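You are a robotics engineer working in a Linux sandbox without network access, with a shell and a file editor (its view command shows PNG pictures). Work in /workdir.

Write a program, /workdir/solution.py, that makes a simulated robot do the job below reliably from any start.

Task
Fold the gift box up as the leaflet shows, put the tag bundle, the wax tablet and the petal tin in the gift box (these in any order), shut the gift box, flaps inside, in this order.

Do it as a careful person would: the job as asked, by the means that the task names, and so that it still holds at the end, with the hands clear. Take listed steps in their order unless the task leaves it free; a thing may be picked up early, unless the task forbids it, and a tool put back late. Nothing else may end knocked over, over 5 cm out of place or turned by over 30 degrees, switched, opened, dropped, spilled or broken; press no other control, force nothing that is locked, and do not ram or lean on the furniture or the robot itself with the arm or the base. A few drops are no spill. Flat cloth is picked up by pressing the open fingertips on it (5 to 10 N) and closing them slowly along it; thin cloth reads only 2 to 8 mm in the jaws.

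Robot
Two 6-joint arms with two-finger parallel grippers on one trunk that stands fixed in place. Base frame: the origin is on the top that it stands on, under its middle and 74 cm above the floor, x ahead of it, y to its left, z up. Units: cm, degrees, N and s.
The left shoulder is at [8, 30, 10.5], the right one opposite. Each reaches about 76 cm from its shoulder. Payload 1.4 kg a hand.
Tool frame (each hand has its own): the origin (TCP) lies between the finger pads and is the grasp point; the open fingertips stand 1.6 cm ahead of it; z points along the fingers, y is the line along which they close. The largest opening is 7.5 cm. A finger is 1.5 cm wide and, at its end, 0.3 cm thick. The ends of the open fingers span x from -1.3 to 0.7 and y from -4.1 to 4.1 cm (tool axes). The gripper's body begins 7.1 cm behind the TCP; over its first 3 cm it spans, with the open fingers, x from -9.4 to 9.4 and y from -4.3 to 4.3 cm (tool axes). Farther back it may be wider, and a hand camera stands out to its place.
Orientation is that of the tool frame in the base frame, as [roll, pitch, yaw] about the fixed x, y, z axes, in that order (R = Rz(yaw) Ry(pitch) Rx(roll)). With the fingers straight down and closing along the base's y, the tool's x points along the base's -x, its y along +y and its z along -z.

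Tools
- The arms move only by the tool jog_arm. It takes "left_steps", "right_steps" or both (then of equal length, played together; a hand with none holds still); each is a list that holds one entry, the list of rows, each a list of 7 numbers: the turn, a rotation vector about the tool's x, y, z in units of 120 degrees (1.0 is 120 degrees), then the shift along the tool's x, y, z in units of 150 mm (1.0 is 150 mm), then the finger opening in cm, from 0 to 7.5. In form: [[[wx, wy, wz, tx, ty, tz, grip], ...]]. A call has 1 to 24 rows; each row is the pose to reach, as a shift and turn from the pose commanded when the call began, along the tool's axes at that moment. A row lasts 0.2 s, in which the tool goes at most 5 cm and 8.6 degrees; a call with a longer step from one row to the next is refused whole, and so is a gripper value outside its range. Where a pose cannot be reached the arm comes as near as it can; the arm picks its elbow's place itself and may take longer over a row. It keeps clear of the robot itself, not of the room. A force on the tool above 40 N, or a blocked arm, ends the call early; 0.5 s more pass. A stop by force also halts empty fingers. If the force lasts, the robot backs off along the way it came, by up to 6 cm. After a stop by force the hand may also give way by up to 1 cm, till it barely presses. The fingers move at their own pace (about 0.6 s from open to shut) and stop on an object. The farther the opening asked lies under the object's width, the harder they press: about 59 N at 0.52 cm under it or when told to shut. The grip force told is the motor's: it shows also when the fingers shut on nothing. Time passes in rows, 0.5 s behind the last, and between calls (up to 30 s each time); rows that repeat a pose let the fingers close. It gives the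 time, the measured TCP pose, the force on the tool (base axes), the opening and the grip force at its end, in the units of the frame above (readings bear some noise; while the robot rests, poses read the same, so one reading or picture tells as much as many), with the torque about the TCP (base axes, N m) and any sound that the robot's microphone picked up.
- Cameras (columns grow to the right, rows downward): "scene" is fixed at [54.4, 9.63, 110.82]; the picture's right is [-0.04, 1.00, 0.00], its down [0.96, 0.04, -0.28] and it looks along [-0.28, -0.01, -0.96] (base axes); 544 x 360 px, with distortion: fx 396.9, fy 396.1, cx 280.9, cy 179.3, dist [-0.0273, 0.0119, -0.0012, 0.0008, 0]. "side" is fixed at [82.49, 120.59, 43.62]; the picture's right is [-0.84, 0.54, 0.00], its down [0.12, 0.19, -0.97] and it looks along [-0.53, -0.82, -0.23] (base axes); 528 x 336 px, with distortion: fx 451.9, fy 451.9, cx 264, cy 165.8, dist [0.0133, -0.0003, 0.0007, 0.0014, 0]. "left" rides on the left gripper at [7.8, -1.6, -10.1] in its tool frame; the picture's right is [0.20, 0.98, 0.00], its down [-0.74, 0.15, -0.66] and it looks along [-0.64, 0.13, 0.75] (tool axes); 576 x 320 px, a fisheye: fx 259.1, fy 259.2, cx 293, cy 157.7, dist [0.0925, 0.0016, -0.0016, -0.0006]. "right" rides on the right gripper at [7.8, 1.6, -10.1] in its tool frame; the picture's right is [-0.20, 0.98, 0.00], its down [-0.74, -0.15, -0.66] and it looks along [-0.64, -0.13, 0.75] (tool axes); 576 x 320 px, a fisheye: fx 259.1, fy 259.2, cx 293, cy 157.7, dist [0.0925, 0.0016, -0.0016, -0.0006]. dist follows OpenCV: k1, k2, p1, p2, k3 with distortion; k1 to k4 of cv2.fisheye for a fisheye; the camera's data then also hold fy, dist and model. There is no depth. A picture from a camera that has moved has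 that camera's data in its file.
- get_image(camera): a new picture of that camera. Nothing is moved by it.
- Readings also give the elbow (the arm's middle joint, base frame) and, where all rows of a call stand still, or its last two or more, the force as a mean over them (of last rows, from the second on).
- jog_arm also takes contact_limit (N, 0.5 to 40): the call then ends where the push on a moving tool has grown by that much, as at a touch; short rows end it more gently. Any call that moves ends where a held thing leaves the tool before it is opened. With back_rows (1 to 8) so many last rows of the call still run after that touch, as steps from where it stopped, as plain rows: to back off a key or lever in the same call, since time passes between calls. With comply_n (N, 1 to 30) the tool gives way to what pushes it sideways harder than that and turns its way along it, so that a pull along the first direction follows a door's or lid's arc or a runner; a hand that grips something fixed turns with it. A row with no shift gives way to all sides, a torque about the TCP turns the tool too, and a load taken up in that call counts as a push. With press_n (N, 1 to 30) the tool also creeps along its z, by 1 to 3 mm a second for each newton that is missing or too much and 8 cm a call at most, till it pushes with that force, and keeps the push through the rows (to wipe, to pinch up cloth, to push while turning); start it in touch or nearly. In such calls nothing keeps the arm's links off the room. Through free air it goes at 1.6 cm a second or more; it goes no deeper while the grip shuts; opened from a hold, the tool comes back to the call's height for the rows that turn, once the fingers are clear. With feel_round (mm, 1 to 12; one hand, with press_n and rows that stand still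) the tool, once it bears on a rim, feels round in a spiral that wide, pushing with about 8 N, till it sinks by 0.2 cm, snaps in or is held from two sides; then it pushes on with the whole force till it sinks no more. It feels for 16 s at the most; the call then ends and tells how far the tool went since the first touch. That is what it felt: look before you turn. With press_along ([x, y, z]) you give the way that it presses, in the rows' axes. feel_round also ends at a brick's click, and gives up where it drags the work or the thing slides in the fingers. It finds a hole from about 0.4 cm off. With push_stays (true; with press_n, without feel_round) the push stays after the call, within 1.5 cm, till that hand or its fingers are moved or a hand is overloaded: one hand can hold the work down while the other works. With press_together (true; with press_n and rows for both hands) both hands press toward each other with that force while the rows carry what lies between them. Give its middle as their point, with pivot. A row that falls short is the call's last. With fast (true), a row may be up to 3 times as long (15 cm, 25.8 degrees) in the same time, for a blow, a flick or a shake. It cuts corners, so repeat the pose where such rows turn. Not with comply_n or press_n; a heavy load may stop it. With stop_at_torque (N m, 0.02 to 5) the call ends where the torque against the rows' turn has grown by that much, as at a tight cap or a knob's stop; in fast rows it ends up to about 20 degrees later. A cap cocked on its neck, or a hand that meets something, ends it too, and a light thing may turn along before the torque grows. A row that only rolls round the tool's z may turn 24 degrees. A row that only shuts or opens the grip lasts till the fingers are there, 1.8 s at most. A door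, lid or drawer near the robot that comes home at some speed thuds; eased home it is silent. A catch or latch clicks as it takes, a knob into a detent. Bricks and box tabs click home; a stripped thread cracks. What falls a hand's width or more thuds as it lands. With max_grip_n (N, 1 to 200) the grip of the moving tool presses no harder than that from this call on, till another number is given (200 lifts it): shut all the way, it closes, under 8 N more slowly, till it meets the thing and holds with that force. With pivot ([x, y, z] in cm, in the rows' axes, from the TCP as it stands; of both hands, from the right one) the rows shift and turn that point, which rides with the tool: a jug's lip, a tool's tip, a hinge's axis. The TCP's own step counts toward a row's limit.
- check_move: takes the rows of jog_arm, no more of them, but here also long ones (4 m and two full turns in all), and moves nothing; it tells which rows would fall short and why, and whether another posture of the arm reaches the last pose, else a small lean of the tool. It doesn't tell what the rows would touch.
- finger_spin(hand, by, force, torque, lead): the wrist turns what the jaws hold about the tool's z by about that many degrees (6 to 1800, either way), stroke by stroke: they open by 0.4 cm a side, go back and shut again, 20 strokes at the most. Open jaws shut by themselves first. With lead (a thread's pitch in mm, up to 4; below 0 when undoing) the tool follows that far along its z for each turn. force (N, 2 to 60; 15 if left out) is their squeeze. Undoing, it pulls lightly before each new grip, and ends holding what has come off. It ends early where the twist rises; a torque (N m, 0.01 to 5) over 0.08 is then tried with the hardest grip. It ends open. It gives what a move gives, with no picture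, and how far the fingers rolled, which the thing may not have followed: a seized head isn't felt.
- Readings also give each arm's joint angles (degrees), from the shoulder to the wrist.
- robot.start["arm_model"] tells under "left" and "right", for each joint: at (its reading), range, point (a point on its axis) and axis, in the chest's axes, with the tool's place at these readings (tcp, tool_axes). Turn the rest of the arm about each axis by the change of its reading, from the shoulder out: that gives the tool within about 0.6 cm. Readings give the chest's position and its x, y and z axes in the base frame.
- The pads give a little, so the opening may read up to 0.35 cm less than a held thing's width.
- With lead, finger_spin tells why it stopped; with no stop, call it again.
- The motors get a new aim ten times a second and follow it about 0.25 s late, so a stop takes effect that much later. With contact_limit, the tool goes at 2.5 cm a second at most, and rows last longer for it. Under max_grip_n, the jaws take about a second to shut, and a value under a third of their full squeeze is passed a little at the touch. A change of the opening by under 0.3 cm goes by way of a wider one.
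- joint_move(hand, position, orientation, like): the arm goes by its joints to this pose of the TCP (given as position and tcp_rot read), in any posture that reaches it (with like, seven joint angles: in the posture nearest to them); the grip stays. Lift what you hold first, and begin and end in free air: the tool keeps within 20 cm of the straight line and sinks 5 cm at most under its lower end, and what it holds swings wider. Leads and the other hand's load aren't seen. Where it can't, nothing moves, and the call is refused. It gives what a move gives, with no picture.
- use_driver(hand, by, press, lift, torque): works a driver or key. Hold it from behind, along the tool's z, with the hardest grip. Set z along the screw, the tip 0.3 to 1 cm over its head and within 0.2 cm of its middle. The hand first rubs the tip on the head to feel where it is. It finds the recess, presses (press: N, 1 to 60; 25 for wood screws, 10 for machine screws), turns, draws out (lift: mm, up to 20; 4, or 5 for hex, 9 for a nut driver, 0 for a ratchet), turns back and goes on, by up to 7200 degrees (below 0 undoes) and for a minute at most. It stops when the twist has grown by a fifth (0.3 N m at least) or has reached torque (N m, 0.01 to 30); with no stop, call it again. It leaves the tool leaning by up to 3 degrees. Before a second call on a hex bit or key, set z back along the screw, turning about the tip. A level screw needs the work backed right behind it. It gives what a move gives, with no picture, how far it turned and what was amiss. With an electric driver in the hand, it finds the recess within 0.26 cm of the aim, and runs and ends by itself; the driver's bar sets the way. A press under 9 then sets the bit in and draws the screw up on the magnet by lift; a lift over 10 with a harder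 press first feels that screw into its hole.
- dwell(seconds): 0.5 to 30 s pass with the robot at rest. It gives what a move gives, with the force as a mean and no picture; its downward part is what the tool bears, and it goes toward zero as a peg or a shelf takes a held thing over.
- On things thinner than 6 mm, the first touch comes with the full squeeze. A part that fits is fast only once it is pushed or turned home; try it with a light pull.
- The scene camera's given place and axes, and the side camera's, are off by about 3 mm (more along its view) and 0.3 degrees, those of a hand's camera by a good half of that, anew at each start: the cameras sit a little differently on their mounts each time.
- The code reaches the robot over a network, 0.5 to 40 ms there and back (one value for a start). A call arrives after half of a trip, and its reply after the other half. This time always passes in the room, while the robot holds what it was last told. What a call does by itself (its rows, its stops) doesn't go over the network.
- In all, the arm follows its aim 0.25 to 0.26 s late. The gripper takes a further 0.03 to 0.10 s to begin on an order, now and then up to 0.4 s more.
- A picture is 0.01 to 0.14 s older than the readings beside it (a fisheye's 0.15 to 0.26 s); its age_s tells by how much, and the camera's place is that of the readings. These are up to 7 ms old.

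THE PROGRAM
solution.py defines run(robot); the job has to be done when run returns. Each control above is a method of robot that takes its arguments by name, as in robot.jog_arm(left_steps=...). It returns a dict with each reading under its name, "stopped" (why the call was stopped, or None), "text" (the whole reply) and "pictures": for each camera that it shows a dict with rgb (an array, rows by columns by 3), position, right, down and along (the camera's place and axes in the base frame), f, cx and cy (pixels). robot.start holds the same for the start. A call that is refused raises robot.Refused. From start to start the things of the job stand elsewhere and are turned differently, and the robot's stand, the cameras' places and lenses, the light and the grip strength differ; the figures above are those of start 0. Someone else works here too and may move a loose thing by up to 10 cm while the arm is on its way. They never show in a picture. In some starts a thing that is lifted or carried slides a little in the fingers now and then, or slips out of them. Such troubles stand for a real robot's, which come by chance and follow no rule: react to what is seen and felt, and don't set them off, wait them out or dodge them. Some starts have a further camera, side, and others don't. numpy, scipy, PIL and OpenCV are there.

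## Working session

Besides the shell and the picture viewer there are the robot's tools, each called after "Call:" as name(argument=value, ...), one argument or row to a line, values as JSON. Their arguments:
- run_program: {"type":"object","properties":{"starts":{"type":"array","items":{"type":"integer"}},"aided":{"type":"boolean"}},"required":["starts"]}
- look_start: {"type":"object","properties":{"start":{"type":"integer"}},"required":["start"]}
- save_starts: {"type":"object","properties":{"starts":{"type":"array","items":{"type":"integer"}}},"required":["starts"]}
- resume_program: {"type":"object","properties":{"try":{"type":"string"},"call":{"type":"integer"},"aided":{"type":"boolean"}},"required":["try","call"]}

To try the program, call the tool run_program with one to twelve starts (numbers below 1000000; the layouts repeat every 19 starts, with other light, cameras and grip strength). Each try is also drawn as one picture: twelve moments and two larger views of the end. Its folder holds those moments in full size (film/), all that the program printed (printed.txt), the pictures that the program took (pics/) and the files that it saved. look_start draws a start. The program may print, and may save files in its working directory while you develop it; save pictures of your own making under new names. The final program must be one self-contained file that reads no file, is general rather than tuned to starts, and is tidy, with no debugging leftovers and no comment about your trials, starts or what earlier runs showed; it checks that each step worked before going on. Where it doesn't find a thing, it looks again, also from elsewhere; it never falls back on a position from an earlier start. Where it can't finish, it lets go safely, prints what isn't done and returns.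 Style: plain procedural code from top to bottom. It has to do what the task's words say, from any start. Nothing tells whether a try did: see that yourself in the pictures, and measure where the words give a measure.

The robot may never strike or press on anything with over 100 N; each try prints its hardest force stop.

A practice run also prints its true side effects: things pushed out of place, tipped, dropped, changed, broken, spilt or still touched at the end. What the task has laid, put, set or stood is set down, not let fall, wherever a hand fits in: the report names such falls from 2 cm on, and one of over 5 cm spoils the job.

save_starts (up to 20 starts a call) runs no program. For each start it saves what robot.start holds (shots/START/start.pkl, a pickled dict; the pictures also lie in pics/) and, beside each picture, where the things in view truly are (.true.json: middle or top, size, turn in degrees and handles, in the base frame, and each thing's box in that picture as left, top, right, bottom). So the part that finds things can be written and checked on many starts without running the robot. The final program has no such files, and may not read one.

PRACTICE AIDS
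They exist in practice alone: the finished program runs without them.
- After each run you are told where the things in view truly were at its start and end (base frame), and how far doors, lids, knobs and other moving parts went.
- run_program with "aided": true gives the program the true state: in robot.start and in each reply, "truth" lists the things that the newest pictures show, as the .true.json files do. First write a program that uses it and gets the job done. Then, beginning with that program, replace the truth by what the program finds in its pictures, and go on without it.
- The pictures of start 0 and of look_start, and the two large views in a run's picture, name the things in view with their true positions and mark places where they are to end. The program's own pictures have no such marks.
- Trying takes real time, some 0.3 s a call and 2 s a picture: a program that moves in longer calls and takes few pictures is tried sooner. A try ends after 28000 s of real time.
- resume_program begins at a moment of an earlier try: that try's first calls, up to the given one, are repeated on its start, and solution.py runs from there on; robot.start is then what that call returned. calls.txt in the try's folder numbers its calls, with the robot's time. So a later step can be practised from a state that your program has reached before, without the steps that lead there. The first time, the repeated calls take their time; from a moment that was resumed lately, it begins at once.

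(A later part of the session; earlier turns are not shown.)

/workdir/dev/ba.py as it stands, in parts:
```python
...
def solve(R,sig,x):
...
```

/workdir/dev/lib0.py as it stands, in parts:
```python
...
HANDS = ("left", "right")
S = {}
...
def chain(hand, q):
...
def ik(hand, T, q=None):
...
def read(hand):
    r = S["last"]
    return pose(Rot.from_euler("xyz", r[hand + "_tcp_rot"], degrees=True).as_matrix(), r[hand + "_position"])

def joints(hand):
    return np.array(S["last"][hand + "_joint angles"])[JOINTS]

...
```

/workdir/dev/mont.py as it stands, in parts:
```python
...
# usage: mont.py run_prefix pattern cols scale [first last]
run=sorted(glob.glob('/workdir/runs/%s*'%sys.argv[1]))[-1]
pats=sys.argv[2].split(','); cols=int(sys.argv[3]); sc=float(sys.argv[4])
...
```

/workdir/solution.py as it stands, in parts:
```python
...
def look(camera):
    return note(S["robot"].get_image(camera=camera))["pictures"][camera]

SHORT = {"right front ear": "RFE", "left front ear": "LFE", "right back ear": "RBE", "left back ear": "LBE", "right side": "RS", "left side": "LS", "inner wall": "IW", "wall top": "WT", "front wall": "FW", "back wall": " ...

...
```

View /workdir/v/a.png

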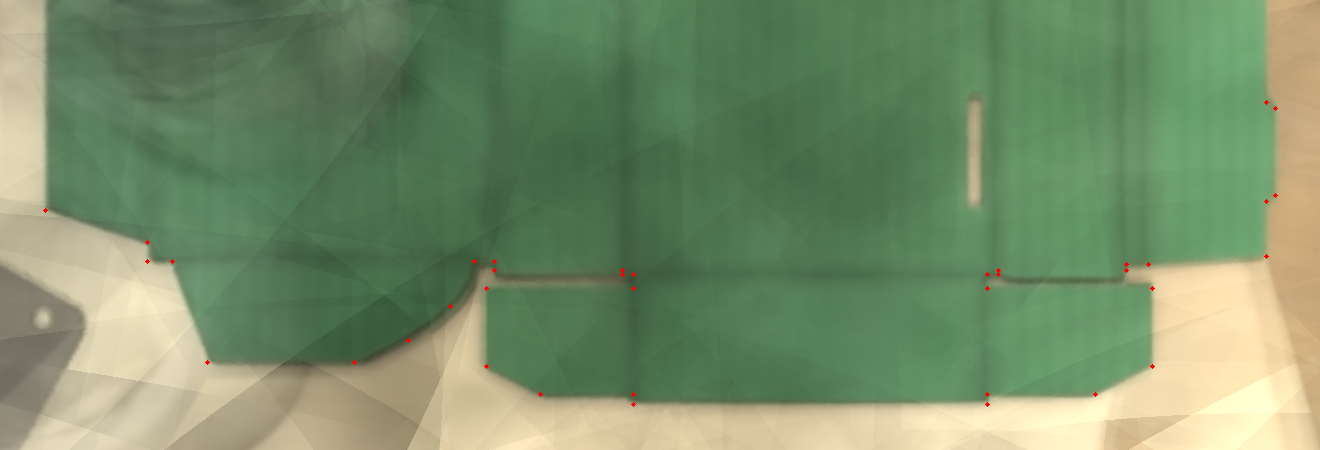

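```bash
cd /workdir; cat > dev/t.py <<'EOF'
import sys; sys.path.insert(0,'dev')
from ba import *
for run in ('004_start7','005_start0','005_start12','003_start6'):
    D=pickle.load(open(f'runs/{run}/log.pkl','rb'))
    S.update(model=D['start']['arm_model'],chest=np.array(D['start']['chest position']))
    for h in HANDS:
        X=[];Y=[]
        for e in D['log'][3:]:
            r=e['r']
            if 'time' not in r or r['stopped']: continue
            if run[:3]=='005' and (e['n']-(0 if e['n']<50 else 1))%3!=2: continue
            S['last']=r; q=ik(h,read(h),joints(h))[0]; dq=ik(h,e['cmd'][h],q)[0]-q
            if abs(dq).max()<0.15: continue
            F,p,a=chain(h,q); tau=np.cross(a,F[:3,3]-p)@r[h+'_wrist_force']/100+a@r[h+'_wrist_torque']
            X.append(dq);Y.append(-tau)
        X=np.array(X);Y=np.array(Y)
        print(run,h,'K Nm/rad',np.array([np.polyfit(np.radians(X[:,j]),Y[:,j],1)[0] for j in range(6)]).round(0),'corr',np.array([np.corrcoef(X[:,j],Y[:,j])[0,1] for j in range(6)]),'+',np.array([np.median(x[x>0]) for x in X.T]),'-',np.array([np.median(x[x<0]) for x in X.T]))
        if run=='004_start7' and h=='left': print(np.c_[X,Y][:8])
EOF
python3 dev/t.py 2>/dev/null
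```

```text
004_start7 left K Nm/rad [41. 44. 85.  9. 14.  9.] corr [0.76 0.82 0.95 0.58 0.7  0.79] + [1.3  1.94 1.42 2.6  1.16 1.1 ] - [-0.86 -0.53 -1.03 -2.55 -1.11 -0.97]
[[ 0.37 -0.68  1.06 -3.74 -2.13  2.28  0.92  0.21  1.05  0.53 -0.43 -0.03]
 [ 0.11  1.68  0.79 -4.03 -1.11  0.34  0.17  0.29  0.45  0.07  0.1  -0.13]
 [ 0.8   2.2   1.27 -3.    0.53 -0.06  1.72  2.96  2.79  0.04  0.68 -0.28]
 [ 1.3   2.47  1.46 -2.73  1.77 -0.4   1.88  3.03  2.46 -0.08  0.79 -0.33]
 [ 1.52  2.72  1.6  -2.36  2.52 -0.9   2.94  4.02  3.18 -0.08  0.97 -0.4 ]
 [ 1.73  2.95  1.73 -2.07  3.38 -1.02  2.2   3.43  2.23 -0.21  0.98 -0.41]
 [ 1.55 -0.55 -0.34  2.66 -0.01  0.12  1.49  0.46  0.16 -0.04 -0.47  0.18]
 [-0.06 -0.37  1.65  2.44 -0.22 -0.65  0.48  0.92  2.48  1.11 -0.22 -0.21]]
004_start7 right K Nm/rad [-10. -38. -31.   0.   2.  -4.] corr [-0.14 -0.47 -0.22  0.07  0.58 -0.07] + [0.1  2.06 2.09  nan  nan  nan] - [-0.02   nan   nan -5.42 -3.27 -0.47]
005_start0 left K Nm/rad [ 58. -17. 100. -63.  -2.  10.] corr [ 0.63 -0.46  0.92 -0.73 -0.15  0.64] + [0.05 0.83 0.8  0.57 0.48 0.6 ] - [-0.02 -0.63 -0.25 -0.76 -0.1  -0.62]
005_start0 right K Nm/rad [ 35. -31. 103. -39.  -3.   5.] corr [ 0.52 -0.71  0.96 -0.56 -0.23  0.29] + [0.42 0.66 0.82 0.76 0.66 0.48] - [-0.23 -0.75 -1.07 -0.79 -0.6  -0.48]
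005_start12 left K Nm/rad [ 23. -35. 106. -59.   4.   6.] corr [ 0.28 -0.71  0.92 -0.6   0.26  0.44] + [0.28 0.65 0.8  0.28 0.79 0.66] - [-0.06 -0.58 -0.53 -0.71 -0.5  -0.55]
005_start12 right K Nm/rad [ 24. -45. 127. -92.  10. -10.] corr [ 0.17 -0.91  0.95 -0.75  0.54 -0.47] + [0.25 0.74 0.42 0.56 0.   0.65] - [-0.1  -0.23 -0.77 -0.19 -0.58 -0.12]
003_start6 left K Nm/rad [  29.  -29.  126. -131.   73.   -1.] corr [ 0.21 -0.96  1.   -0.89  0.58 -0.29] + [0.25 0.99 0.74 0.16 0.22  nan] - [  nan -1.11 -1.12 -0.75   nan -5.37]
003_start6 right K Nm/rad [-96. -44. 140. -47. -75.  12.] corr [-0.86 -0.63  0.83 -0.91 -0.76  0.94] + [0.09  nan 0.55  nan  nan  nan] - [  nan -0.73   nan -0.6  -0.89 -0.48]
```

```bash
cd /workdir; mkdir -p src; cat > src/a_geom.py <<'EOF'
import cv2
import numpy as np
from scipy.spatial.transform import Rotation

HANDS = ("left", "right")
SIDE = {"left": 1, "right": -1}
OTHER = {"left": "right", "right": "left"}
UP = np.array([0.0, 0.0, 1.0])

WORLD = {}  # the robot, its last readings, the box's pose and its folds
ARM = {}    # for each hand: its geometry, its calibration and what it was last told


# ---------------------------------------------------------------- geometry

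def unit(v):
    v = np.asarray(v, float)
    return v / np.linalg.norm(v)


def pose(R, p):
    T = np.eye(4)
    T[:3, :3] = R
    T[:3, 3] = p
    return T


def shifted(p):
    return pose(np.eye(3), p)


def turn(axis, degrees):
    return cv2.Rodrigues(unit(axis) * np.radians(degrees))[0]


def about(point, axis, degrees):
    R = turn(axis, degrees)
    return pose(R, point - R @ np.asarray(point, float))


def nudge(x):
    """A small motion: three shifts in cm, three turns in degrees."""
    return pose(cv2.Rodrigues(np.radians(x[3:6]))[0], x[:3])


def on_table(x, y, yaw):
    return pose(turn(UP, yaw), [x, y, 0])


def yaw_of(T):
    return np.degrees(np.arctan2(T[1, 0], T[0, 0]))


def inverse(T):
    return pose(T[:3, :3].T, -T[:3, :3].T @ T[:3, 3])


def apply(T, points):
    return np.asarray(points, float) @ T[:3, :3].T + T[:3, 3]


def rotvec(R):
    return Rotation.from_matrix(R).as_rotvec(degrees=True)


def between(A, B):
    D = inverse(A) @ B
    return np.r_[D[:3, 3], rotvec(D[:3, :3])]


def blend(A, B, t):
    return A @ nudge(between(A, B) * t)


def heading(azimuth, dip=0.0):
    a, d = np.radians([azimuth, dip])
    return np.array([np.cos(a) * np.cos(d), np.sin(a) * np.cos(d), -np.sin(d)])


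def facing(z, x):
    """The orientation whose z is z and whose x is as near x as can be."""
    z = unit(z)
    x = unit(x - z * (z @ x))
    return np.column_stack([x, np.cross(z, x), z])


def placed(R, at, point):
    """The pose of orientation R that has its own `point` at `at`."""
    return pose(R, np.asarray(at, float) - R @ np.asarray(point, float))

EOF
cat > src/b_arm.py <<'EOF'

# ---------------------------------------------------------------- the arms

JOINTS = [0, 1, 3, 4, 5, 6]
STIFFNESS = np.radians([80, 80, 80, 10, 10, 10])         # N m per degree of lag
FRICTION = np.array([0.3, 0.75, 0.85, 0.7, 0.6, 0.55])   # degrees that a joint trails its aim
SAG = np.array([0, 0.08, 0.28, 0.15, 0.15, 0])           # degrees per N m, unseen by the motors
TIP = np.array([-0.1, 0.0, 1.6])


def set_up_arm(hand, start):
    model = start["arm_model"][hand]
    chest = np.array(start["chest position"])
    ARM[hand] = arm = {
        "points": np.array(model["point"])[JOINTS] + chest,
        "axes": np.array([unit(model["axis"][j]) for j in JOINTS]),
        "home": np.array(model["at"])[JOINTS],
        "range": np.array(model["range"])[JOINTS],
        "tool": pose(Rotation.from_matrix(np.array(model["tool_axes"]).T).as_matrix(), model["tcp"] + chest),
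        "errors": np.zeros(15),
        "push": np.zeros(3),
        "lead": np.zeros(6),
        "grip": 7.5,
        "told": read_pose(hand),
    }
    arm["mount"] = inverse(read_pose(hand)) @ given_camera(start["pictures"][hand])
    arm["home load"] = weight_load(hand, arm["home"])
    arm["aim"] = read_joints(hand)
    set_errors(hand, np.zeros(15))


def chain(hand, q):
    """Tool pose, joint points and joint axes of the ideal arm."""
    arm = ARM[hand]
    T, points, axes = np.eye(4), [], []
    for point, axis, angle in zip(arm["points"], arm["axes"], np.radians(q - arm["home"])):
        points.append(T[:3, :3] @ point + T[:3, 3])
        axes.append(T[:3, :3] @ axis)
        R = cv2.Rodrigues(axis * angle)[0]
        T = T @ pose(R, point - R @ point)
    return T @ arm["tool"], np.array(points), np.array(axes)


def solve_chain(hand, T, q=None):
    """Joint angles of the ideal arm for T, and their least distance to a stop (negative: out of reach)."""
    arm = ARM[hand]
    if q is None:
        wrist = apply(T, [-4.4, 0, -17]) - arm["points"][0]
        q = [np.degrees(np.arctan2(wrist[1], wrist[0])) * arm["axes"][0][2], 10, 110, 40, 90, 0]
    q = np.array(q, float)
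    for _ in range(30):
        F, points, axes = chain(hand, q)
        miss = np.r_[T[:3, 3] - F[:3, 3], 20 * np.radians(rotvec(T[:3, :3] @ F[:3, :3].T))]
        if np.linalg.norm(miss) < 0.01:
            return q, min((q - arm["range"][:, 0]).min(), (arm["range"][:, 1] - q).min())
        J = np.r_[np.cross(axes, F[:3, 3] - points).T, 20 * axes.T]
        step = np.degrees(J.T @ np.linalg.solve(J @ J.T + 0.1 * np.eye(6), miss))
        q += step * min(1, 25 / np.abs(step).max())
    return q, -99.0


def weight_load(hand, q):
    """Torque of the arm's own weight on each joint, N m."""
    F, p, axes = chain(hand, q)
    centres = np.array([p[0], (p[1] + p[2]) / 2, (p[2] + p[3]) / 2, (p[3] + p[4]) / 2, p[5], apply(F, [-4, 0, -9])])
    masses = np.array([0, 1.5, 1.0, 0.45, 0.4, 0.7])
    moments = np.array([masses[j:] @ (centres[j:] - p[j]) for j in range(6)])
    return 0.0981 * (moments[:, 0] * axes[:, 1] - moments[:, 1] * axes[:, 0])


def set_errors(hand, errors):
    """errors: six joint offsets, the tool's shift in the home posture, and the camera's slip on its mount."""
    arm = ARM[hand]
    arm["errors"] = errors
    arm["shift"] = arm["tool"][:3, 3] - chain(hand, arm["home"] + errors[:6])[0][:3, 3] + errors[6:9]


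def unseen(hand, q):
    arm = ARM[hand]
    return arm["errors"][:6] + SAG * (weight_load(hand, q) - arm["home load"])


def true_pose(hand, q):
    """Where the tool truly is when the motors read q."""
    return shifted(ARM[hand]["shift"]) @ chain(hand, q + unseen(hand, q))[0]


def joints_for(hand, T, near=None):
    """What the motors must read for the tool to be truly at T, and their distance to a stop."""
    arm = ARM[hand]
    q, room = solve_chain(hand, shifted(-arm["shift"]) @ T, near)
    q = q - unseen(hand, q)
    if room > -99:
        room = min((q - arm["range"][:, 0]).min(), (arm["range"][:, 1] - q).min())
    return q, room


def read_pose(hand):
    readings = WORLD["readings"]
    R = Rotation.from_euler("xyz", readings[hand + "_tcp_rot"], degrees=True).as_matrix()
    return pose(R, readings[hand + "_position"])


def read_joints(hand):
    return solve_chain(hand, read_pose(hand), np.array(WORLD["readings"][hand + "_joint angles"])[JOINTS])[0]


def where(hand):
    return true_pose(hand, read_joints(hand))


def aimed(hand):
    return true_pose(hand, ARM[hand]["aim"])


def note(reply):
    WORLD["readings"].update(reply)
    return reply


def play(rows, grips=None, pushes=None, **options):
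    """Run rows of joint angles, leading each joint by its friction and by the lag that gives the wanted push."""
    told = {}
    for hand, qs in rows.items():
        arm = ARM[hand]
        arm["grip"] = (grips or {}).get(hand, arm["grip"])
        old, new = arm["push"], np.array((pushes or {}).get(hand, arm["push"]), float)
        last, lead, told[hand] = read_joints(hand), arm["lead"], []
        for k, q in enumerate(qs):
            lead = np.clip(lead + 6 * (q - last), -FRICTION, FRICTION)
            F, points, axes = chain(hand, q)
            push = old + (new - old) * min(1, (k + 1) / min(3, len(qs)))
            lag = np.cross(axes, apply(F, TIP) - points) @ push / 100 / STIFFNESS
            told[hand].append(chain(hand, q + lead + lag)[0])
            last = q
        arm.update(aim=last, lead=lead, push=new)
    for first in range(0, len(told[hand]), 24):
        steps = {}
        for hand in rows:
            moves = [between(ARM[hand]["told"], T) for T in told[hand][first:first + 24]]
            steps[hand + "_steps"] = [[np.r_[m[3:] / 120, m[:3] / 15, ARM[hand]["grip"]].tolist() for m in moves]]
        reply = note(WORLD["robot"].jog_arm(**steps, **options))
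        for hand in rows:
            ARM[hand]["told"] = told[hand][first:first + 24][-1]
        if reply["stopped"]:
            for hand in rows:
                ARM[hand].update(told=read_pose(hand), aim=read_joints(hand), lead=np.zeros(6), push=np.zeros(3))
            return False
    return True


def move(paths, step=2.0, spin=6.0, rest=0, **options):
    """Move hands in straight lines through poses; `step` cm and `spin` degrees a row at most."""
    paths = {hand: [aimed(hand)] + (path if isinstance(path, list) else [path]) for hand, path in paths.items()}
    rows = {hand: [ARM[hand]["aim"]] for hand in paths}
    for k in range(1, len(next(iter(paths.values())))):
        gaps = [between(path[k - 1], path[k]) for path in paths.values()]
        count = max(int(max(np.linalg.norm(g[:3]) / step, np.linalg.norm(g[3:]) / spin) + 0.99) for g in gaps) or 1
        for hand, path in paths.items():
            for i in range(count):
                q, room = joints_for(hand, blend(path[k - 1], path[k], (i + 1) / count), rows[hand][-1])
                if room < 1:
                    raise RuntimeError("the %s arm cannot reach a pose" % hand)
                rows[hand].append(q)
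    return play({hand: qs[1:] + qs[-1:] * rest for hand, qs in rows.items()}, **options)


def swing(goals, rest=1, **options):
    """Move hands by their joints to the given joint angles."""
    count = 1
    for hand, q in goals.items():
        poses = [chain(hand, x)[0] for x in np.linspace(ARM[hand]["aim"], q, 9)]
        gaps = np.array([between(a, b) for a, b in zip(poses, poses[1:])])
        count = max(count, 8 * np.linalg.norm(gaps[:, :3], axis=1).max() / 3.0, 8 * np.linalg.norm(gaps[:, 3:], axis=1).max() / 5.5)
    ts = np.r_[0.4, np.arange(1, int(count) + 1), int(count) + 0.6, [int(count) + 1] * (rest + 1)] / (int(count) + 1)
    return play({hand: [ARM[hand]["aim"] * (1 - t) + q * t for t in ts] for hand, q in goals.items()}, **options)

EOF
cat > src/c_see.py <<'EOF'

# ---------------------------------------------------------------- the box and the cameras

# The box's frame: origin under the middle of its floor, x to the front wall, y to the left side, z up.
CARD = 0.3
FRONT, FLANK, HEIGHT = 6.25, 9.15, 4.3


def mirrored(half):
    return half + [(x, -y) for x, y in half[::-1]]


def cut_pattern():
    """For each panel: its parent, a point and the direction of its crease, and its outline when flat."""
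    panels = {
        "floor": (None, (0, 0), (1, 0), mirrored([(FRONT, FLANK), (-FRONT, FLANK)])),
        "front": ("floor", (FRONT, 0), (0, -1), mirrored([(10.55, 9.3), (FRONT, 9.3)])),
        "top": ("front", (10.55, 0), (0, -1), mirrored([(11.25, 8.85), (10.55, 8.85)])),
        "inner": ("top", (11.25, 0), (0, -1),
                  mirrored([(15.22, 3.4), (15.5, 3.6), (15.5, 6.5), (15.22, 6.7), (15.22, 8.65), (11.25, 8.85)])),
        "back": ("floor", (-FRONT, 0), (0, 1), mirrored([(-FRONT, 9.3), (-10.55, 9.3)])),
        "lid": ("back", (-10.55, 0), (0, 1), mirrored([(-10.55, 8.7), (-22.1, 8.7)])),
        "flap": ("lid", (-22.1, 0), (0, 1), mirrored([(-22.1, 8.1), (-25.48, 7.0)])),
    }
    for s in (1, -1):
        for name, parent, point, axis, outline in (
            ("side", "floor", (0, FLANK * s), (s, 0), [(5.9, FLANK), (5.9, 13.45), (-5.9, 13.45), (-5.9, FLANK)]),
            ("front ear", ("side", s), (5.9, 0), (0, -1), [(11.4, 9.6), (11.4, 12.2), (9.5, 13.2), (5.9, 13.2), (5.9, 9.6)]),
            ("back ear", ("side", s), (-5.9, 0), (0, 1), [(-5.9, 9.6), (-5.9, 13.2), (-9, 13.2), (-10.8, 12.2), (-10.8, 9.6)]),
            ("wing", "lid", (0, 8.7 * s), (s, 0),
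             [(-11.1, 8.7), (-11.8, 10.1), (-13.3, 11.35), (-15.2, 12.08), (-20.1, 12.08), (-21.25, 8.7)]),
        ):
            panels[name, s] = (parent, point, axis, [(x, y * s) for x, y in outline])
    return panels


PANELS = cut_pattern()


def panel_poses(folds):
    poses = {None: np.eye(4)}
    for name, (parent, point, axis, _) in PANELS.items():
        poses[name] = poses[parent] @ about([*point, CARD / 2], [*axis, 0], folds.get(name, 0))
    return poses


def panel_rim(outline, spacing=0.35):
    """Points round a flat panel, on its lower and then on its upper face."""
    outline = np.array(outline, float)
    ring = np.vstack([np.linspace(a, b, max(1, int(np.linalg.norm(b - a) / spacing)), endpoint=False)
                      for a, b in zip(outline, np.roll(outline, -1, 0))])
    return np.array([np.c_[ring, np.full(len(ring), z)] for z in (0, CARD)])


RIMS = {name: panel_rim(panel[3]) for name, panel in PANELS.items()}


def box_rings(box, folds):
    poses = panel_poses(folds)
    return [ring for name in PANELS for ring in apply(box @ poses[name], RIMS[name])]


def given_camera(picture):
    R = np.column_stack([picture["right"], picture["down"], picture["along"]])
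    return pose(Rotation.from_matrix(R).as_matrix(), picture["position"])


def camera_pose(picture):
    name = picture["camera"]
    if name in HANDS:
        return true_pose(name, picture["joints"]) @ ARM[name]["mount"] @ nudge(ARM[name]["errors"][9:])
    return given_camera(picture) @ nudge(WORLD["slip"][name])


def project(picture, camera, points):
    c = (np.asarray(points, float) - camera[:3, 3]) @ camera[:3, :3]
    k = picture.get("dist", np.zeros(5))
    if picture.get("model") == "fisheye":
        r = np.hypot(c[..., 0], c[..., 1]) + 1e-9
        t = np.arctan2(r, c[..., 2])
        t2 = np.minimum(t * t, 2.5)
        scale = t * (1 + t2 * (k[0] + t2 * (k[1] + t2 * (k[2] + t2 * k[3])))) / r
        x, y = c[..., 0] * scale, c[..., 1] * scale
    else:
        a, b = c[..., 0] / c[..., 2], c[..., 1] / c[..., 2]
        r2 = np.minimum(a * a + b * b, 2.0)
        scale = 1 + r2 * (k[0] + r2 * (k[1] + r2 * k[4]))
        x = a * scale + 2 * k[2] * a * b + k[3] * (r2 + 2 * a * a)
        y = b * scale + k[2] * (r2 + 2 * b * b) + 2 * k[3] * a * b
    return np.stack([picture["f"] * x + picture["cx"], picture.get("fy", picture["f"]) * y + picture["cy"]], -1)


def sample(image, pixels):
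    pixels = pixels.astype(np.float32)
    return cv2.remap(image, pixels[..., 0], pixels[..., 1], cv2.INTER_LINEAR, borderMode=cv2.BORDER_CONSTANT)


def develop(picture, camera):
    """Add to a picture what the measurements need: how green each pixel is, and the arm's posture."""
    smooth = cv2.GaussianBlur(picture["rgb"].astype(np.float32), (0, 0), 0.7)
    green = (smooth[..., 1] - smooth[..., 0]) / (smooth[..., 1] + smooth[..., 0] + 12)
    level = np.median(green[green > 0.12]) if (green > 0.12).any() else 1.0
    picture = dict(picture, camera=camera, smooth=smooth, green=np.clip(green / level, 0, 1).astype(np.float32))
    if camera in HANDS:
        tool = given_camera(picture) @ inverse(ARM[camera]["mount"])
        picture["joints"] = solve_chain(camera, tool, read_joints(camera))[0]
    return picture


def look(camera):
    return develop(note(WORLD["robot"].get_image(camera=camera))["pictures"][camera], camera)


def silhouette(picture, camera, rings):
    """Which rim points lie on the box's outline in this picture, where, and the outline's normals there."""
    rows, columns = picture["green"].shape
    drawn = [project(picture, camera, ring) for ring in rings]
    mask = np.zeros((2 * rows, 2 * columns), np.uint8)
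    for ring in drawn + [(a + b) / 2 for a, b in zip(drawn[::2], drawn[1::2])]:
        cv2.fillPoly(mask, [np.round(ring * 16).astype(np.int32)], 255, shift=3)
    pixels = np.vstack(drawn)
    along = np.vstack([np.roll(ring, -1, 0) - ring for ring in drawn])
    normals = along[:, ::-1] * [1, -1] / (np.linalg.norm(along, axis=1, keepdims=True) + 1e-9)
    inside = sample(mask, 2 * (pixels[:, None] + np.array([-2.5, -0.9, 0.9, 2.5])[:, None] * normals[:, None])) > 127
    outward = (inside == [True, True, False, False]).all(1)
    inward = (inside == [False, False, True, True]).all(1)
    normals[inward] *= -1
    keep = (outward | inward) & (pixels > 6).all(1) & (pixels < [columns - 7, rows - 7]).all(1)
    return np.flatnonzero(keep), pixels[keep], normals[keep]


def find_edges(picture, camera, rings, reach):
    """Look across the expected outline, `reach` pixels each way, for the step from green to something lighter."""
    index, pixels, normals = silhouette(picture, camera, rings)
    if len(index) == 0:
        return index, pixels, normals
    offsets = np.arange(-reach - 3, reach + 3.01, 0.5)
    lines = pixels[:, None] + offsets[:, None] * normals[:, None]
    green, colour, offsets = sample(picture["green"], lines), sample(picture["smooth"], lines), offsets[6:-6]
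    contrast = np.linalg.norm(colour[:, 7:-5] - colour[:, 5:-7], axis=2)
    is_edge = (green[:, :-12] - green[:, 12:] > 0.5) & (colour[:, 12:].sum(2) > colour[:, :-12].sum(2))
    score = is_edge * contrast * np.exp(-0.5 * (offsets / reach) ** 2)
    best, each = np.clip(score.argmax(1), 1, len(offsets) - 2), np.arange(len(index))
    a, b, c = contrast[each, best - 1], contrast[each, best], contrast[each, best + 1]
    offset = offsets[best] + 0.5 * np.clip(0.5 * (a - c) / np.minimum(a - 2 * b + c, -1e-3), -1, 1)
    found = score.max(1) > 6
    return index[found], (pixels + offset[:, None] * normals)[found], normals[found]


def fit_outline(pictures, adopt, guess, prior, spread, reaches):
    """Tune values till the box's outline lies on its edges in the pictures. adopt(values) gives the box's rings."""
    values = np.array(guess, float)

    def misses(x):
        points = np.vstack(adopt(x))
        return np.concatenate([((project(picture, camera_pose(picture), points[index]) - pixels) * normals).sum(1)
                               for picture, (index, pixels, normals) in zip(pictures, edges)])

    for reach in reaches:
        rings = adopt(values)
        edges = [find_edges(p, camera_pose(p), rings, reach if p["camera"] in HANDS else max(2, reach // 3)) for p in pictures]
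        miss = misses(values)
        J = np.array([(misses(values + 0.01 * e) - miss) / 0.01 for e in np.eye(len(values))]).T
        change = np.zeros(len(values))
        for _ in range(5):
            weight = 0.25 / (1 + ((miss + J @ change) / (reach / 4)) ** 2) ** 2 * (3 / reach) ** 2
            H = J.T @ (J * weight[:, None]) + np.diag(spread ** -2.0)
            change = -np.linalg.solve(H, J.T @ (weight * miss) + (values - prior) / spread ** 2)
        values += change
    adopt(values)
    return values, np.sqrt(np.diag(np.linalg.inv(H))), int((np.abs(miss + J @ change) < 1.2).sum())


def blank_template(scale):
    """The flat blank from above, `scale` pixels a cm: 1 on the card, -1 in a band round it. Its origin is at the middle."""
    size = int(32 * scale)
    card = np.zeros((2 * size + 1, 2 * size + 1), np.uint8)
    for panel in PANELS.values():
        cv2.fillPoly(card, [np.round((np.array(panel[3]) * scale + size) * 16).astype(np.int32)], 1, shift=4)
    band = cv2.distanceTransform(1 - card, cv2.DIST_L2, 3) < 3 * scale
    return (2.0 * card - band).astype(np.float32), size


def evidence(picture):
    """1 where the picture shows card, -1 where it shows something else, 0 where a dark hand may hide either."""
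    light = picture["smooth"].sum(2)
    is_card = picture["green"] > 0.5
    lighter = light > (np.median(light[is_card]) if is_card.any() else 0)
    return np.where(is_card, 1.0, -1.0 * lighter).astype(np.float32)


def search_blank(picture):
    """Place and heading of the flat blank in a picture from above, and how well it matches."""
    x, y = np.meshgrid(np.arange(-32, 80, 0.5), np.arange(-70, 70, 0.5))
    above = sample(evidence(picture), project(picture, camera_pose(picture), np.stack([x, y, 0 * x + CARD], -1)))
    template, size = blank_template(2)
    best = (-np.inf, None)
    for yaw in range(-180, 180, 3):
        turned = cv2.warpAffine(template, cv2.getRotationMatrix2D((size, size), -yaw, 1), template.shape)
        _, score, _, (i, j) = cv2.minMaxLoc(cv2.matchTemplate(above, turned, cv2.TM_CCORR))
        if score > best[0]:
            best = (score, np.array([x[0, i + size], y[j + size, 0], yaw]))
    return best[1], best[0] / np.abs(template).sum()


def rough_wrist_offsets(hand, pictures):
    """The wrist's offsets that lay the blank best over its area in the pictures."""
    template, size = blank_template(1)
    j, i = np.nonzero(template)
    points, signs = apply(WORLD["box"], np.c_[i - size, j - size, 0 * i + CARD]), template[j, i]
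    maps = [cv2.GaussianBlur(evidence(p), (0, 0), 4) for p in pictures]

    def overlap(offsets):
        set_errors(hand, np.r_[0, 0, 0, offsets, np.zeros(9)])
        seen = [sample(m, project(p, camera_pose(p), points)[None])[0] for p, m in zip(pictures, maps)]
        return sum(s @ signs / (np.abs(s).sum() + 1) for s in seen)

    best = np.zeros(3)
    for stride in (4, 4, 2, 2, 1, 1, 0.5):
        best = max((best + stride * (np.array(d) - 1) for d in np.ndindex(3, 3, 3)), key=overlap)
    return np.r_[0, 0, 0, best, np.zeros(9)]


ERROR_SPREAD = np.r_[0.4, 0.4, 0.4, 4, 2, 4, [0.35] * 3, [0.15] * 6]


def fit_calibration(pictures):
    """Find both arms' errors, the scene camera's slip and the blank's pose from pictures of the flat blank."""
    def adopt(x):
        set_errors("left", x[:15])
        set_errors("right", x[15:30])
        WORLD["slip"]["scene"] = x[30:36]
        WORLD["box"] = on_table(*x[36:])
        return box_rings(WORLD["box"], {})

    place = np.r_[WORLD["box"][:2, 3], yaw_of(WORLD["box"])]
    rough = [rough_wrist_offsets(hand, [p for p in pictures if p["camera"] == hand]) for hand in HANDS]
    spread = np.r_[ERROR_SPREAD, ERROR_SPREAD, 0.3, 0.3, 0.6, [0.3] * 3, 3, 3, 5]
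    return fit_outline(pictures, adopt, np.r_[rough[0], rough[1], np.zeros(6), place], np.r_[np.zeros(36), place],
                       spread, (24, 16, 12, 8, 5, 3, 3))

EOF
cat > src/dbg.py <<'EOF'

import pickle, time, os
np.set_printoptions(precision=2, suppress=True, linewidth=170)
LOG=[]
def note(reply):
    WORLD["readings"].update(reply)
    LOG.append({"n":len(LOG)+1+WORLD.get("n0",0),"r":reply,"arm":{h:dict(ARM[h]) for h in ARM},"world":{k:(dict(v) if isinstance(v,dict) else v) for k,v in WORLD.items() if k not in("robot","readings")}})
    extra=[l for l in reply["text"].split("\n") if not l.startswith(("time","left_","right_","chest","left joints","right joints","stops so far","taken","every row"))]
    if extra: print("   [%d]"%LOG[-1]["n"],extra)
    return reply
SHORT = {"right front ear": "FE+", "left front ear": "FE-", "right back ear": "BE+", "left back ear": "BE-", "right side": "S+", "left side": "S-", "front wall": "FW", "wall top": "WT", "inner wall": "IW", "back wall": "BW", "lid": "LID", "lid flap": "FLAP", "right lid wing": "W+", "left lid wing": "W-"}
PIV={'back wall':(-6.25,0),'front wall':(6.25,0),'left side':(0,-9.15),'right side':(0,9.15)}
def true_box(truth=None):
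    t={x['name']:x for x in (truth or WORLD["readings"].get("truth",[]))}; a=[];b=[]
    for n,p in PIV.items():
        if 'gift box '+n in t: a.append(complex(*p)); b.append(complex(*t['gift box '+n]['pivot'][:2]))
    if len(a)<2:
        if 'gift box' in t: return on_table(*t['gift box']['centre'][:2],t['gift box']['yaw']-90)
        return WORLD["box"]
    a=np.array(a);b=np.array(b); r=np.sum((b-b.mean())*np.conj(a-a.mean())); r/=abs(r); c=b.mean()-r*a.mean()
    return on_table(c.real,c.imag,np.degrees(np.angle(r)))
TOLD={}
def tell(label,*hands,full=False):
    t={x["name"]:x for x in WORLD["readings"].get("truth",[])}
    B=true_box(); D=inverse(WORLD["box"])@B
    out="[%d] %s:"%(len(LOG)+WORLD.get("n0",0),label)
    if max(abs(D[0,3]),abs(D[1,3]),abs(yaw_of(D))/6)>0.12: out+=" box(%.1f %.1f %.1f)"%(D[0,3],D[1,3],yaw_of(D))
    if "gift box" in t and t["gift box"]["tilt"]: out+=" tilt%g"%t["gift box"]["tilt"]
    for n,s in SHORT.items():
        if "gift box "+n in t:
            a=t["gift box "+n]["now"]
            if abs(a-(0 if full else TOLD.get(s,0)))>0.9: out+=" %s=%.0f"%(s,a); TOLD[s]=a
    for h in hands:
        f=lambda v:"(%s)"%" ".join("%.1f"%x for x in v)
        p=apply(inverse(B)@where(h),TIP)
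        out+=" | %s tip%s d%s F%s"%(h[0],f(p),f(p-apply(inverse(B)@aimed(h),TIP)),"(%.0f %.0f %.0f)"%tuple(B[:3,:3].T@WORLD["readings"][h+"_wrist_force"]))
        if 0.05<WORLD["readings"][h+"_width"]<7.3: out+=" w%.2f"%WORLD["readings"][h+"_width"]
    print(out)
def save_state(name):
    pickle.dump({"arm":ARM,"world":{k:v for k,v in WORLD.items() if k not in("robot","readings")},"n":len(LOG)+WORLD.get("n0",0)},open("state_%s.pkl"%name,"wb"))
    print("STATE",name,"at call",len(LOG)+WORLD.get("n0",0))
def load_state(robot,blob):
    import base64
    d=pickle.loads(base64.b64decode(blob))
    ARM.update(d["arm"]); WORLD.update(d["world"]); WORLD.update(robot=robot,readings=dict(robot.start),n0=d["n"])
def dump(robot):
    pickle.dump({"log":LOG,"start":robot.start},open("log.pkl","wb"))
EOF
cat > dev/e4.py <<'EOF'
def begin(robot):
    WORLD.update(robot=robot, readings=dict(robot.start), slip={"scene": np.zeros(6), "side": np.zeros(6)}, folds={})
    for hand in HANDS:
        set_up_arm(hand, robot.start)
    scene = develop(robot.start["pictures"]["scene"], "scene")
    place, match = search_blank(scene)
    WORLD["box"] = on_table(*place)
    tell("blank %.2f" % match)
    pictures = [scene]
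    for hand in HANDS:
        s = SIDE[hand]
        for az, dip, cam, at in ((-90, 90, 130, (6, 10, 9)), (-90, 55, 170, (2, 10, 8)), (-90, 90, 170, (-1, 2, 9)), (-90, 85, 90, (0, 3, 10)), (-150, 60, 60, (4, 4, 8)), (-90, 70, 20, (6, 6, 8))):
            T = WORLD["box"] @ placed(facing(heading(az * s, dip), heading(cam * s)), np.array(at) * [1, s, 1], TIP)
            q, room = joints_for(hand, T)
            if room < 5: print("skip", room); continue
            swing({hand: q}, rest=2)
            pictures.append(look(hand))
        swing({hand: ARM[hand]["home"]})
    t=time.time()
    x, sd, good = fit_calibration(pictures)
    print("cal %.1fs"%(time.time()-t), good, x[:9], x[15:24])
    tell("cal")

def run(robot):
    try: main(robot)
    finally: dump(robot)

def main(robot):
    begin(robot)
    save_state("cal")
    B=WORLD["box"]
    for h in HANDS:
        s=SIDE[h]
        H=lambda z: B@placed(facing(heading(-90*s,65),heading(120*s)),[0,4*s,z],TIP)
        swing({h:joints_for(h,H(5))[0]},grips={h:0}); tell('up',h)
        for z in (1.5,0.8,0.3):
            move({h:H(z)}); tell('h',h)
        for f in ([0,0,-4],[0,0,-8],[0,0,-14],[3,0,-14],[-3,0,-14],[0,3,-14],[0,-3,-14],[0,0,-8],[0,0,0]):
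            move({h:H(0.3)},rest=2,pushes={h:B[:3,:3]@f}); tell('f%s'%f,h)
        move({h:H(6)}); tell('up',h)
        swing({h: ARM[h]["home"]})
EOF
cat src/a_geom.py src/b_arm.py src/c_see.py src/dbg.py dev/e4.py > solution.py
```

```text
(no output)
```

Call:
run_program(
  starts=[0],
  aided=true,
)

```text
start 0: the program ran to its end; ended at 101 s after 58 calls; force stops 0; side effects: none; picture: runs/006_start0/film.png
truly, at the start (base frame, cm): gift box middle [18.3, 0.5, 0.2], turned 89.0 degrees; tag bundle middle [12.6, -19.4, 0.8], turned -97.0 degrees; gift box inside top [18.2, 0.5, 0.3], turned 89.0 degrees; wax tablet middle [27.2, -32.1, 0.8], turned 33.0 degrees; petal tin middle [31.2, 24.4, 0.9], turned -63.0 degrees; gift box right front ear middle [27.2, 11.7, 0.2], turned to -0.0 degrees (shut 90.0, open 0.0); gift box left front ear middle [26.8, -10.9, 0.2], turned to -0.0 degrees (shut 90.0, open 0.0); gift box right side middle [18.5, 11.8, 0.2], turned to 0.0 degrees (shut 90.0, open 0.0); gift box left side middle [18.1, -10.8, 0.2], turned to 0.0 degrees (shut 90.0, open 0.0); gift box inner wall middle [31.7, 0.3, 0.2], turned to 0.0 degrees (shut 90.0, open 0.0); gift box wall top middle [29.2, 0.3, 0.2], turned to -0.0 degrees (shut 90.0, open 0.0); gift box front wall middle [26.8, 0.4, 0.2], turned to -0.0 degrees (shut 90.0, open 0.0); gift box right back ear middle [10.2, 12.0, 0.2], turned to 0.0 degrees (shut 90.0, open 0.0); gift box left back ear middle [9.8, -10.6, 0.2], turned to 0.0 degrees (shut 90.0, open 0.0); gift box back wall middle [9.9, 0.7, 0.2], turned to -0.0 degrees (shut 90.0, open 0.0); gift box right lid wing middle [1.9, 11.1, 0.2], turned to 0.0 degrees (shut 90.0, open 0.0)
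truly, at the end (base frame, cm): gift box middle [18.3, 0.5, 0.2], turned 89.0 degrees; tag bundle middle [12.6, -19.4, 0.8], turned -97.0 degrees; gift box inside top [18.2, 0.5, 0.3], turned 89.0 degrees; wax tablet middle [27.2, -32.1, 0.8], turned 33.0 degrees; petal tin middle [31.2, 24.4, 0.9], turned -63.0 degrees; gift box right front ear middle [27.2, 11.7, 0.2], turned to 0.0 degrees (shut 90.0, open 0.0); gift box left front ear middle [26.8, -10.9, 0.2], turned to 0.0 degrees (shut 90.0, open 0.0); gift box right side middle [18.5, 11.8, 0.2], turned to 0.1 degrees (shut 90.0, open 0.0); gift box left side middle [18.1, -10.8, 0.2], turned to 0.1 degrees (shut 90.0, open 0.0); gift box inner wall middle [31.7, 0.3, 0.2], turned to -0.0 degrees (shut 90.0, open 0.0); gift box wall top middle [29.2, 0.3, 0.2], turned to -0.0 degrees (shut 90.0, open 0.0); gift box front wall middle [26.8, 0.4, 0.2], turned to 0.0 degrees (shut 90.0, open 0.0); gift box right back ear middle [10.2, 12.0, 0.2], turned to 0.1 degrees (shut 90.0, open 0.0); gift box left back ear middle [9.8, -10.6, 0.2], turned to 0.1 degrees (shut 90.0, open 0.0); gift box back wall middle [9.9, 0.7, 0.2], turned to 0.0 degrees (shut 90.0, open 0.0); gift box right lid wing middle [1.9, 11.1, 0.2], turned to 0.0 degrees (shut 90.0, open 0.0)
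truly, parts that move: gift box right front ear turns from 90 (shut) to 0 (open) degrees: -0 at the start, -0 to -0 on the way, 0 at the end; gift box left front ear turns from 90 (shut) to 0 (open) degrees: -0 at the start, -0 to -0 on the way, 0 at the end; gift box right side turns from 90 (shut) to 0 (open) degrees: 0 at the start, 0 to 0.1 on the way, 0.1 at the end; gift box left side turns from 90 (shut) to 0 (open) degrees: 0 at the start, 0 to 0.1 on the way, 0.1 at the end; gift box inner wall turns from 90 (shut) to 0 (open) degrees: 0 at the start, 0 to 0 on the way, -0 at the end; gift box wall top turns from 90 (shut) to 0 (open) degrees: -0 at the start, -0 to -0 on the way, -0 at the end; gift box front wall turns from 90 (shut) to 0 (open) degrees: -0 at the start, -0 to -0 on the way, 0 at the end; gift box right back ear turns from 90 (shut) to 0 (open) degrees: 0 at the start, 0 to 0.1 on the way, 0.1 at the end
.0s 2522 [-0.17 -0.03 -0.09 -5.67  0.46  1.51  0.22 -0.02 -0.32] [-0.33 -0.37  0.17  1.47 -0.6  -4.47 -0.04 -0.1  -0.2 ]
[28] cal: box(-0.3 -0.0 -0.1)
STATE cal at call 28
[29] up: box(-0.3 -0.0 -0.1) | l tip(0.3 4.2 4.9) d(0.0 0.2 -0.1) F(4 -3 2)
[30] h: box(-0.3 -0.0 -0.1) | l tip(-0.1 4.5 1.3) d(-0.4 0.5 -0.2) F(0 0 2)
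[31] h: box(-0.3 -0.0 -0.1) | l tip(0.2 4.2 0.7) d(-0.1 0.2 -0.1) F(0 0 4)
[32] h: box(-0.3 -0.0 -0.1) | l tip(0.3 4.0 0.6) d(0.0 0.0 0.3) F(0 -0 7)
[33] f[0, 0, -4]: box(-0.3 -0.0 -0.1) | l tip(0.4 4.1 0.6) d(0.1 0.1 0.2) F(1 0 11)
[34] f[0, 0, -8]: box(-0.3 -0.0 -0.1) | l tip(0.4 4.1 0.5) d(0.1 0.1 0.2) F(2 1 14)
[35] f[0, 0, -14]: box(-0.3 -0.0 -0.1) | l tip(0.6 4.2 0.5) d(0.3 0.2 0.1) F(0 2 20)
[36] f[3, 0, -14]: box(-0.3 -0.0 -0.1) | l tip(0.6 4.1 0.5) d(0.3 0.1 0.2) F(-2 3 21)
[37] f[-3, 0, -14]: box(-0.3 -0.0 -0.1) | l tip(0.5 4.3 0.4) d(0.2 0.3 0.1) F(4 5 20)
[38] f[0, 3, -14]: box(-0.3 -0.0 -0.1) | l tip(0.7 4.3 0.3) d(0.4 0.3 0.0) F(1 0 21)
[39] f[0, -3, -14]: box(-0.3 -0.0 -0.1) | l tip(0.3 4.1 0.5) d(0.1 0.1 0.2) F(0 7 19)
[40] f[0, 0, -8]: box(-0.3 -0.0 -0.1) | l tip(0.5 4.1 0.5) d(0.2 0.1 0.2) F(-1 2 14)
[41] f[0, 0, 0]: box(-0.3 -0.0 -0.1) | l tip(0.3 4.0 0.6) d(0.0 0.0 0.2) F(1 4 10)
[42] up: box(-0.3 -0.0 -0.1) | l tip(0.8 3.6 6.0) d(0.5 -0.4 -0.1) F(-0 1 -4)
[44] up: box(-0.3 -0.0 -0.1) | r tip(0.3 -4.2 5.0) d(0.0 -0.3 0.0) F(4 3 1)
[45] h: box(-0.3 -0.0 -0.1) | r tip(-0.1 -4.7 1.3) d(-0.4 -0.7 -0.2) F(2 -0 2)
[46] h: box(-0.3 -0.0 -0.1) | r tip(0.2 -4.2 0.8) d(-0.1 -0.3 0.0) F(0 -0 2)
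[47] h: box(-0.3 -0.0 -0.1) | r tip(0.2 -4.1 0.5) d(-0.0 -0.2 0.2) F(2 -1 7)
[48] f[0, 0, -4]: box(-0.3 -0.0 -0.1) | r tip(0.2 -4.2 0.4) d(-0.0 -0.2 0.1) F(3 0 11)
[49] f[0, 0, -8]: box(-0.3 -0.0 -0.1) | r tip(0.2 -4.2 0.4) d(-0.0 -0.3 0.1) F(2 -1 14)
[50] f[0, 0, -14]: box(-0.3 -0.0 -0.1) | r tip(0.2 -4.3 0.3) d(-0.1 -0.3 0.0) F(3 -1 20)
[51] f[3, 0, -14]: box(-0.3 -0.0 -0.1) | r tip(0.3 -4.3 0.3) d(0.0 -0.4 0.0) F(-1 -2 20)
[52] f[-3, 0, -14]: box(-0.3 -0.0 -0.1) | r tip(-0.1 -4.4 0.2) d(-0.3 -0.4 -0.1) F(5 -1 20)
[53] f[0, 3, -14]: box(-0.3 -0.0 -0.1) | r tip(0.3 -4.2 0.3) d(0.0 -0.2 0.1) F(-1 -6 17)
[54] f[0, -3, -14]: box(-0.3 -0.0 -0.1) | r tip(0.0 -4.6 0.2) d(-0.2 -0.6 -0.1) F(0 2 19)
[55] f[0, 0, -8]: box(-0.3 -0.0 -0.1) | r tip(0.2 -4.2 0.4) d(-0.0 -0.2 0.1) F(-0 -6 11)
[56] f[0, 0, 0]: box(-0.3 -0.0 -0.1) | r tip(0.2 -4.1 0.5) d(-0.0 -0.1 0.2) F(0 -2 8)
[57] up: box(-0.3 -0.0 -0.1) | r tip(0.7 -3.6 5.8) d(0.4 0.4 -0.2) F(1 1 -4)
```

```bash
cd /workdir; cat > dev/off.py <<'EOF'
# offline helpers: exec the sources, load runs
import glob,pickle,json,os,sys
for f in ['a_geom','b_arm','c_see']+[os.path.basename(x)[:-3] for x in sorted(glob.glob('/workdir/src/[d-m]_*.py'))]+['dbg']:
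    exec(compile(open('/workdir/src/%s.py'%f).read(),f,'exec'))
def load(run):
    d=sorted(glob.glob('/workdir/runs/%s'%run) or glob.glob('/workdir/runs/%s*'%run))[-1]
    return pickle.load(open(d+'/log.pkl','rb'))
def replay(run):
    D=load(run); WORLD['readings']=dict(D['start'])
    for e in D['log']:
        WORLD['readings'].update(e['r']); ARM.update(e['arm']); WORLD.update(e['world'])
        yield e
def tile(ims,cols,f='/workdir/v/a.png'):
    h=max(i.shape[0] for i in ims);w=max(i.shape[1] for i in ims)
    W=np.zeros((h*((len(ims)+cols-1)//cols),w*cols,3),np.uint8)
    for k,i in enumerate(ims): W[h*(k//cols):,w*(k%cols):][:i.shape[0],:i.shape[1]]=i
    cv2.imwrite(f,W[...,::-1])
EOF
cat > dev/t.py <<'EOF'
exec(open('dev/off.py').read())
prev={}
for e in replay('006'):
    if 'time' not in e['r']: continue
    for h in HANDS:
        if h in prev and np.allclose(prev[h],ARM[h]['aim']): continue
        prev[h]=ARM[h]['aim']
        if apply(where(h),TIP)[2]>0.65: print(e['n'],h[0],ARM[h]['lead'].round(1),(ARM[h]['aim']+ARM[h]['lead']-read_joints(h)))
EOF
python3 dev/t.py; head -3 runs/006*/printed.txt
```

```text
1 l [ 0.3 -0.8  0.8 -0.7  0.6 -0.6] [ 0.59 -1.29  0.77 -0.59  0.57  0.64]
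1 r [0. 0. 0. 0. 0. 0.] [-0.04 -0.    0.    0.    0.   -0.04]
3 l [-0.3 -0.8  0.8 -0.7 -0.6  0.6] [-0.23 -0.67  0.96 -0.99 -0.74  0.59]
5 l [ 0.3  0.8 -0.8  0.7  0.6  0.6] [ 0.25  1.1  -1.28  0.85  0.54  0.5 ]
7 l [ 0.3 -0.8 -0.3 -0.7 -0.6 -0.6] [ 0.42 -1.18 -0.92 -0.82 -0.47 -0.79]
9 l [-0.3  0.8 -0.8  0.7 -0.6 -0.6] [-0.54  1.02 -0.08  0.54 -1.   -0.79]
11 l [ 0.3 -0.8  0.8 -0.7  0.6 -0.6] [ 0.42 -0.96  0.99 -0.98  0.33 -0.58]
13 l [-0.3  0.8 -0.8  0.7  0.6  0.6] [-12.96   9.49 -12.86   7.76   2.99  26.17]
15 r [ 0.3 -0.8  0.8 -0.7  0.6 -0.6] [ 0.4  -1.1   0.89 -0.91  0.58 -0.55]
17 r [-0.3 -0.8  0.8 -0.7 -0.6  0.6] [-0.33 -0.96  0.96 -0.9  -0.76  0.71]
19 r [ 0.3  0.8 -0.8  0.7  0.6  0.6] [ 0.56  0.9  -1.17  0.61  0.79  0.72]
21 r [ 0.3 -0.8 -0.3 -0.7 -0.6 -0.6] [ 0.47 -0.89 -0.11 -0.79 -0.56 -0.68]
23 r [-0.3  0.8 -0.8  0.7 -0.6 -0.6] [-0.42  0.77 -0.81  0.48 -0.81 -0.5 ]
25 r [ 0.3 -0.8  0.8 -0.7  0.6 -0.6] [ 0.47 -0.84  1.14 -1.31  0.46 -0.46]
27 r [-0.3  0.8 -0.8  0.7  0.6  0.6] [-12.75   9.8  -13.14   8.01   3.27  26.36]
29 l [ 0.3 -0.8  0.8 -0.7 -0.6 -0.6] [ 0.48 -0.99  0.82 -0.94 -0.67 -0.56]
30 l [ 0.3  0.8  0.8 -0.7 -0.6 -0.6] [ 0.25  0.7   0.66 -1.99 -0.72 -0.66]
31 l [ 0.   0.8  0.8 -0.7 -0.6 -0.6] [-0.    0.65  0.77 -1.04 -0.78 -0.58]
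42 l [ 0.3 -0.8 -0.8  0.7 -0.2 -0.5] [ 0.65 -1.16 -0.88  2.2   0.09 -0.24]
43 l [-0.3  0.8 -0.8  0.7  0.6  0.6] [-0.32  1.4  -1.61  1.07  0.41  0.37]
44 r [ 0.3 -0.8  0.8 -0.7 -0.6  0.6] [ 0.63 -0.9   1.16 -1.6  -0.58  0.51]
45 r [ 0.3  0.8  0.8 -0.7 -0.4  0.3] [ 0.45  0.87  0.68 -2.42 -0.41  0.1 ]
46 r [ 0.3  0.8  0.8 -0.7 -0.2 -0.6] [ 0.44  0.92  0.85 -1.43 -0.26 -0.68]
57 r [ 0.3 -0.8 -0.8  0.7 -0.1 -0.1] [ 0.62 -0.93 -1.35  2.5  -0.07  0.05]
58 r [-0.3  0.8 -0.8  0.7  0.6 -0.6] [-0.34  0.86 -0.55  0.6   0.51 -0.48]
[0] blank 0.79: box(0.4 0.5 -0.9)
cal 2.0s 2522 [-0.17 -0.03 -0.09 -5.67  0.46  1.51  0.22 -0.02 -0.32] [-0.33 -0.37  0.17  1.47 -0.6  -4.47 -0.04 -0.1  -0.2 ]
[28] cal: box(-0.3 -0.0 -0.1)
```

```bash
cd /workdir; python3 - <<'EOF'
import re
s=open('src/b_arm.py').read()
s=s.replace("FRICTION = np.array([0.3, 0.75, 0.85, 0.7, 0.6, 0.55])   # degrees that a joint trails its aim","FRICTION = np.array([0.42, 0.9, 0.9, 0.75, 0.62, 0.58])  # degrees that a joint trails its aim\nDRAG = np.array([0, 0, 0, 0.7, 0, 0])                    # rows that it trails the others")
s=s.replace("q + lead + lag)[0])","q + lead + lag + DRAG * (qs[min(k + 1, len(qs) - 1)] - q))[0])")
s=s.replace("spin=6.0","spin=5.0")
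open('src/b_arm.py','w').write(s)
s=open('dev/e4.py').read()
open('dev/begin.py','w').write(s[:s.index('def main')])
EOF
cat > dev/mk.sh <<'EOF'
#!/bin/bash
# mk.sh experiment [statefile]
cd /workdir
cat src/[a-m]_*.py src/dbg.py dev/begin.py dev/$1.py > solution.py
if [ -n "$2" ]; then echo "BLOB='$(base64 -w0 $2)'" >> solution.py; else echo "BLOB=None" >> solution.py; fi
python3 -m py_compile solution.py
EOF
chmod +x dev/mk.sh
cat > dev/e5.py <<'EOF'
def main(robot):
    load_state(robot,BLOB)
    B=WORLD["box"]
    H=lambda z: B@placed(facing(heading(90,65),heading(-120)),[0,-4,z],TIP)
    swing({'right':joints_for('right',H(5))[0]},grips={'right':0})
    move({'right':H(0.4)},step=1); move({'right':H(0.4)},rest=2,pushes={'right':[0,0,-14]}); tell('hold','right')
    P=lambda v,z,el=35: B@placed(facing(heading(-90,el),heading(180)),[0,v,z],[0,3.9,1.6])
    h='left'
    swing({h:joints_for(h,P(15.5,7))[0]})
    move({h:P(15.5,1)}); tell('p',h)
    for z in (0.5,0):
        move({h:P(15.5,z)}); tell('p%g'%z,h)
    for v in (14.5,13.5,13,12.5,12,11):
        move({h:P(v,0)},step=0.5,pushes={h:[0,0,-1]}); tell('v%g'%v,h)
    look('left')
    for a in (30,60,90,120,150):
        r=2.5
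        arc=[P(9.15+r*np.cos(np.radians(b)),r*np.sin(np.radians(b))+0.2,35) for b in range(0,a+1,15)]
        move({h:arc},step=0.7,pushes={h:[0,0,0]},rest=1); tell('a%g'%a,h)
        if a==120: look('left')
        move({h:arc[::-1][:-1]+[P(14,0.5)]},step=0.7); tell('back')
    note(robot.dwell(seconds=5)); tell('5s')
    note(robot.dwell(seconds=20)); tell('25s')
    look('side'); look('left')
EOF
dev/mk.sh e5 runs/006_start0/state_cal.pkl
```

```text
(no output)
```

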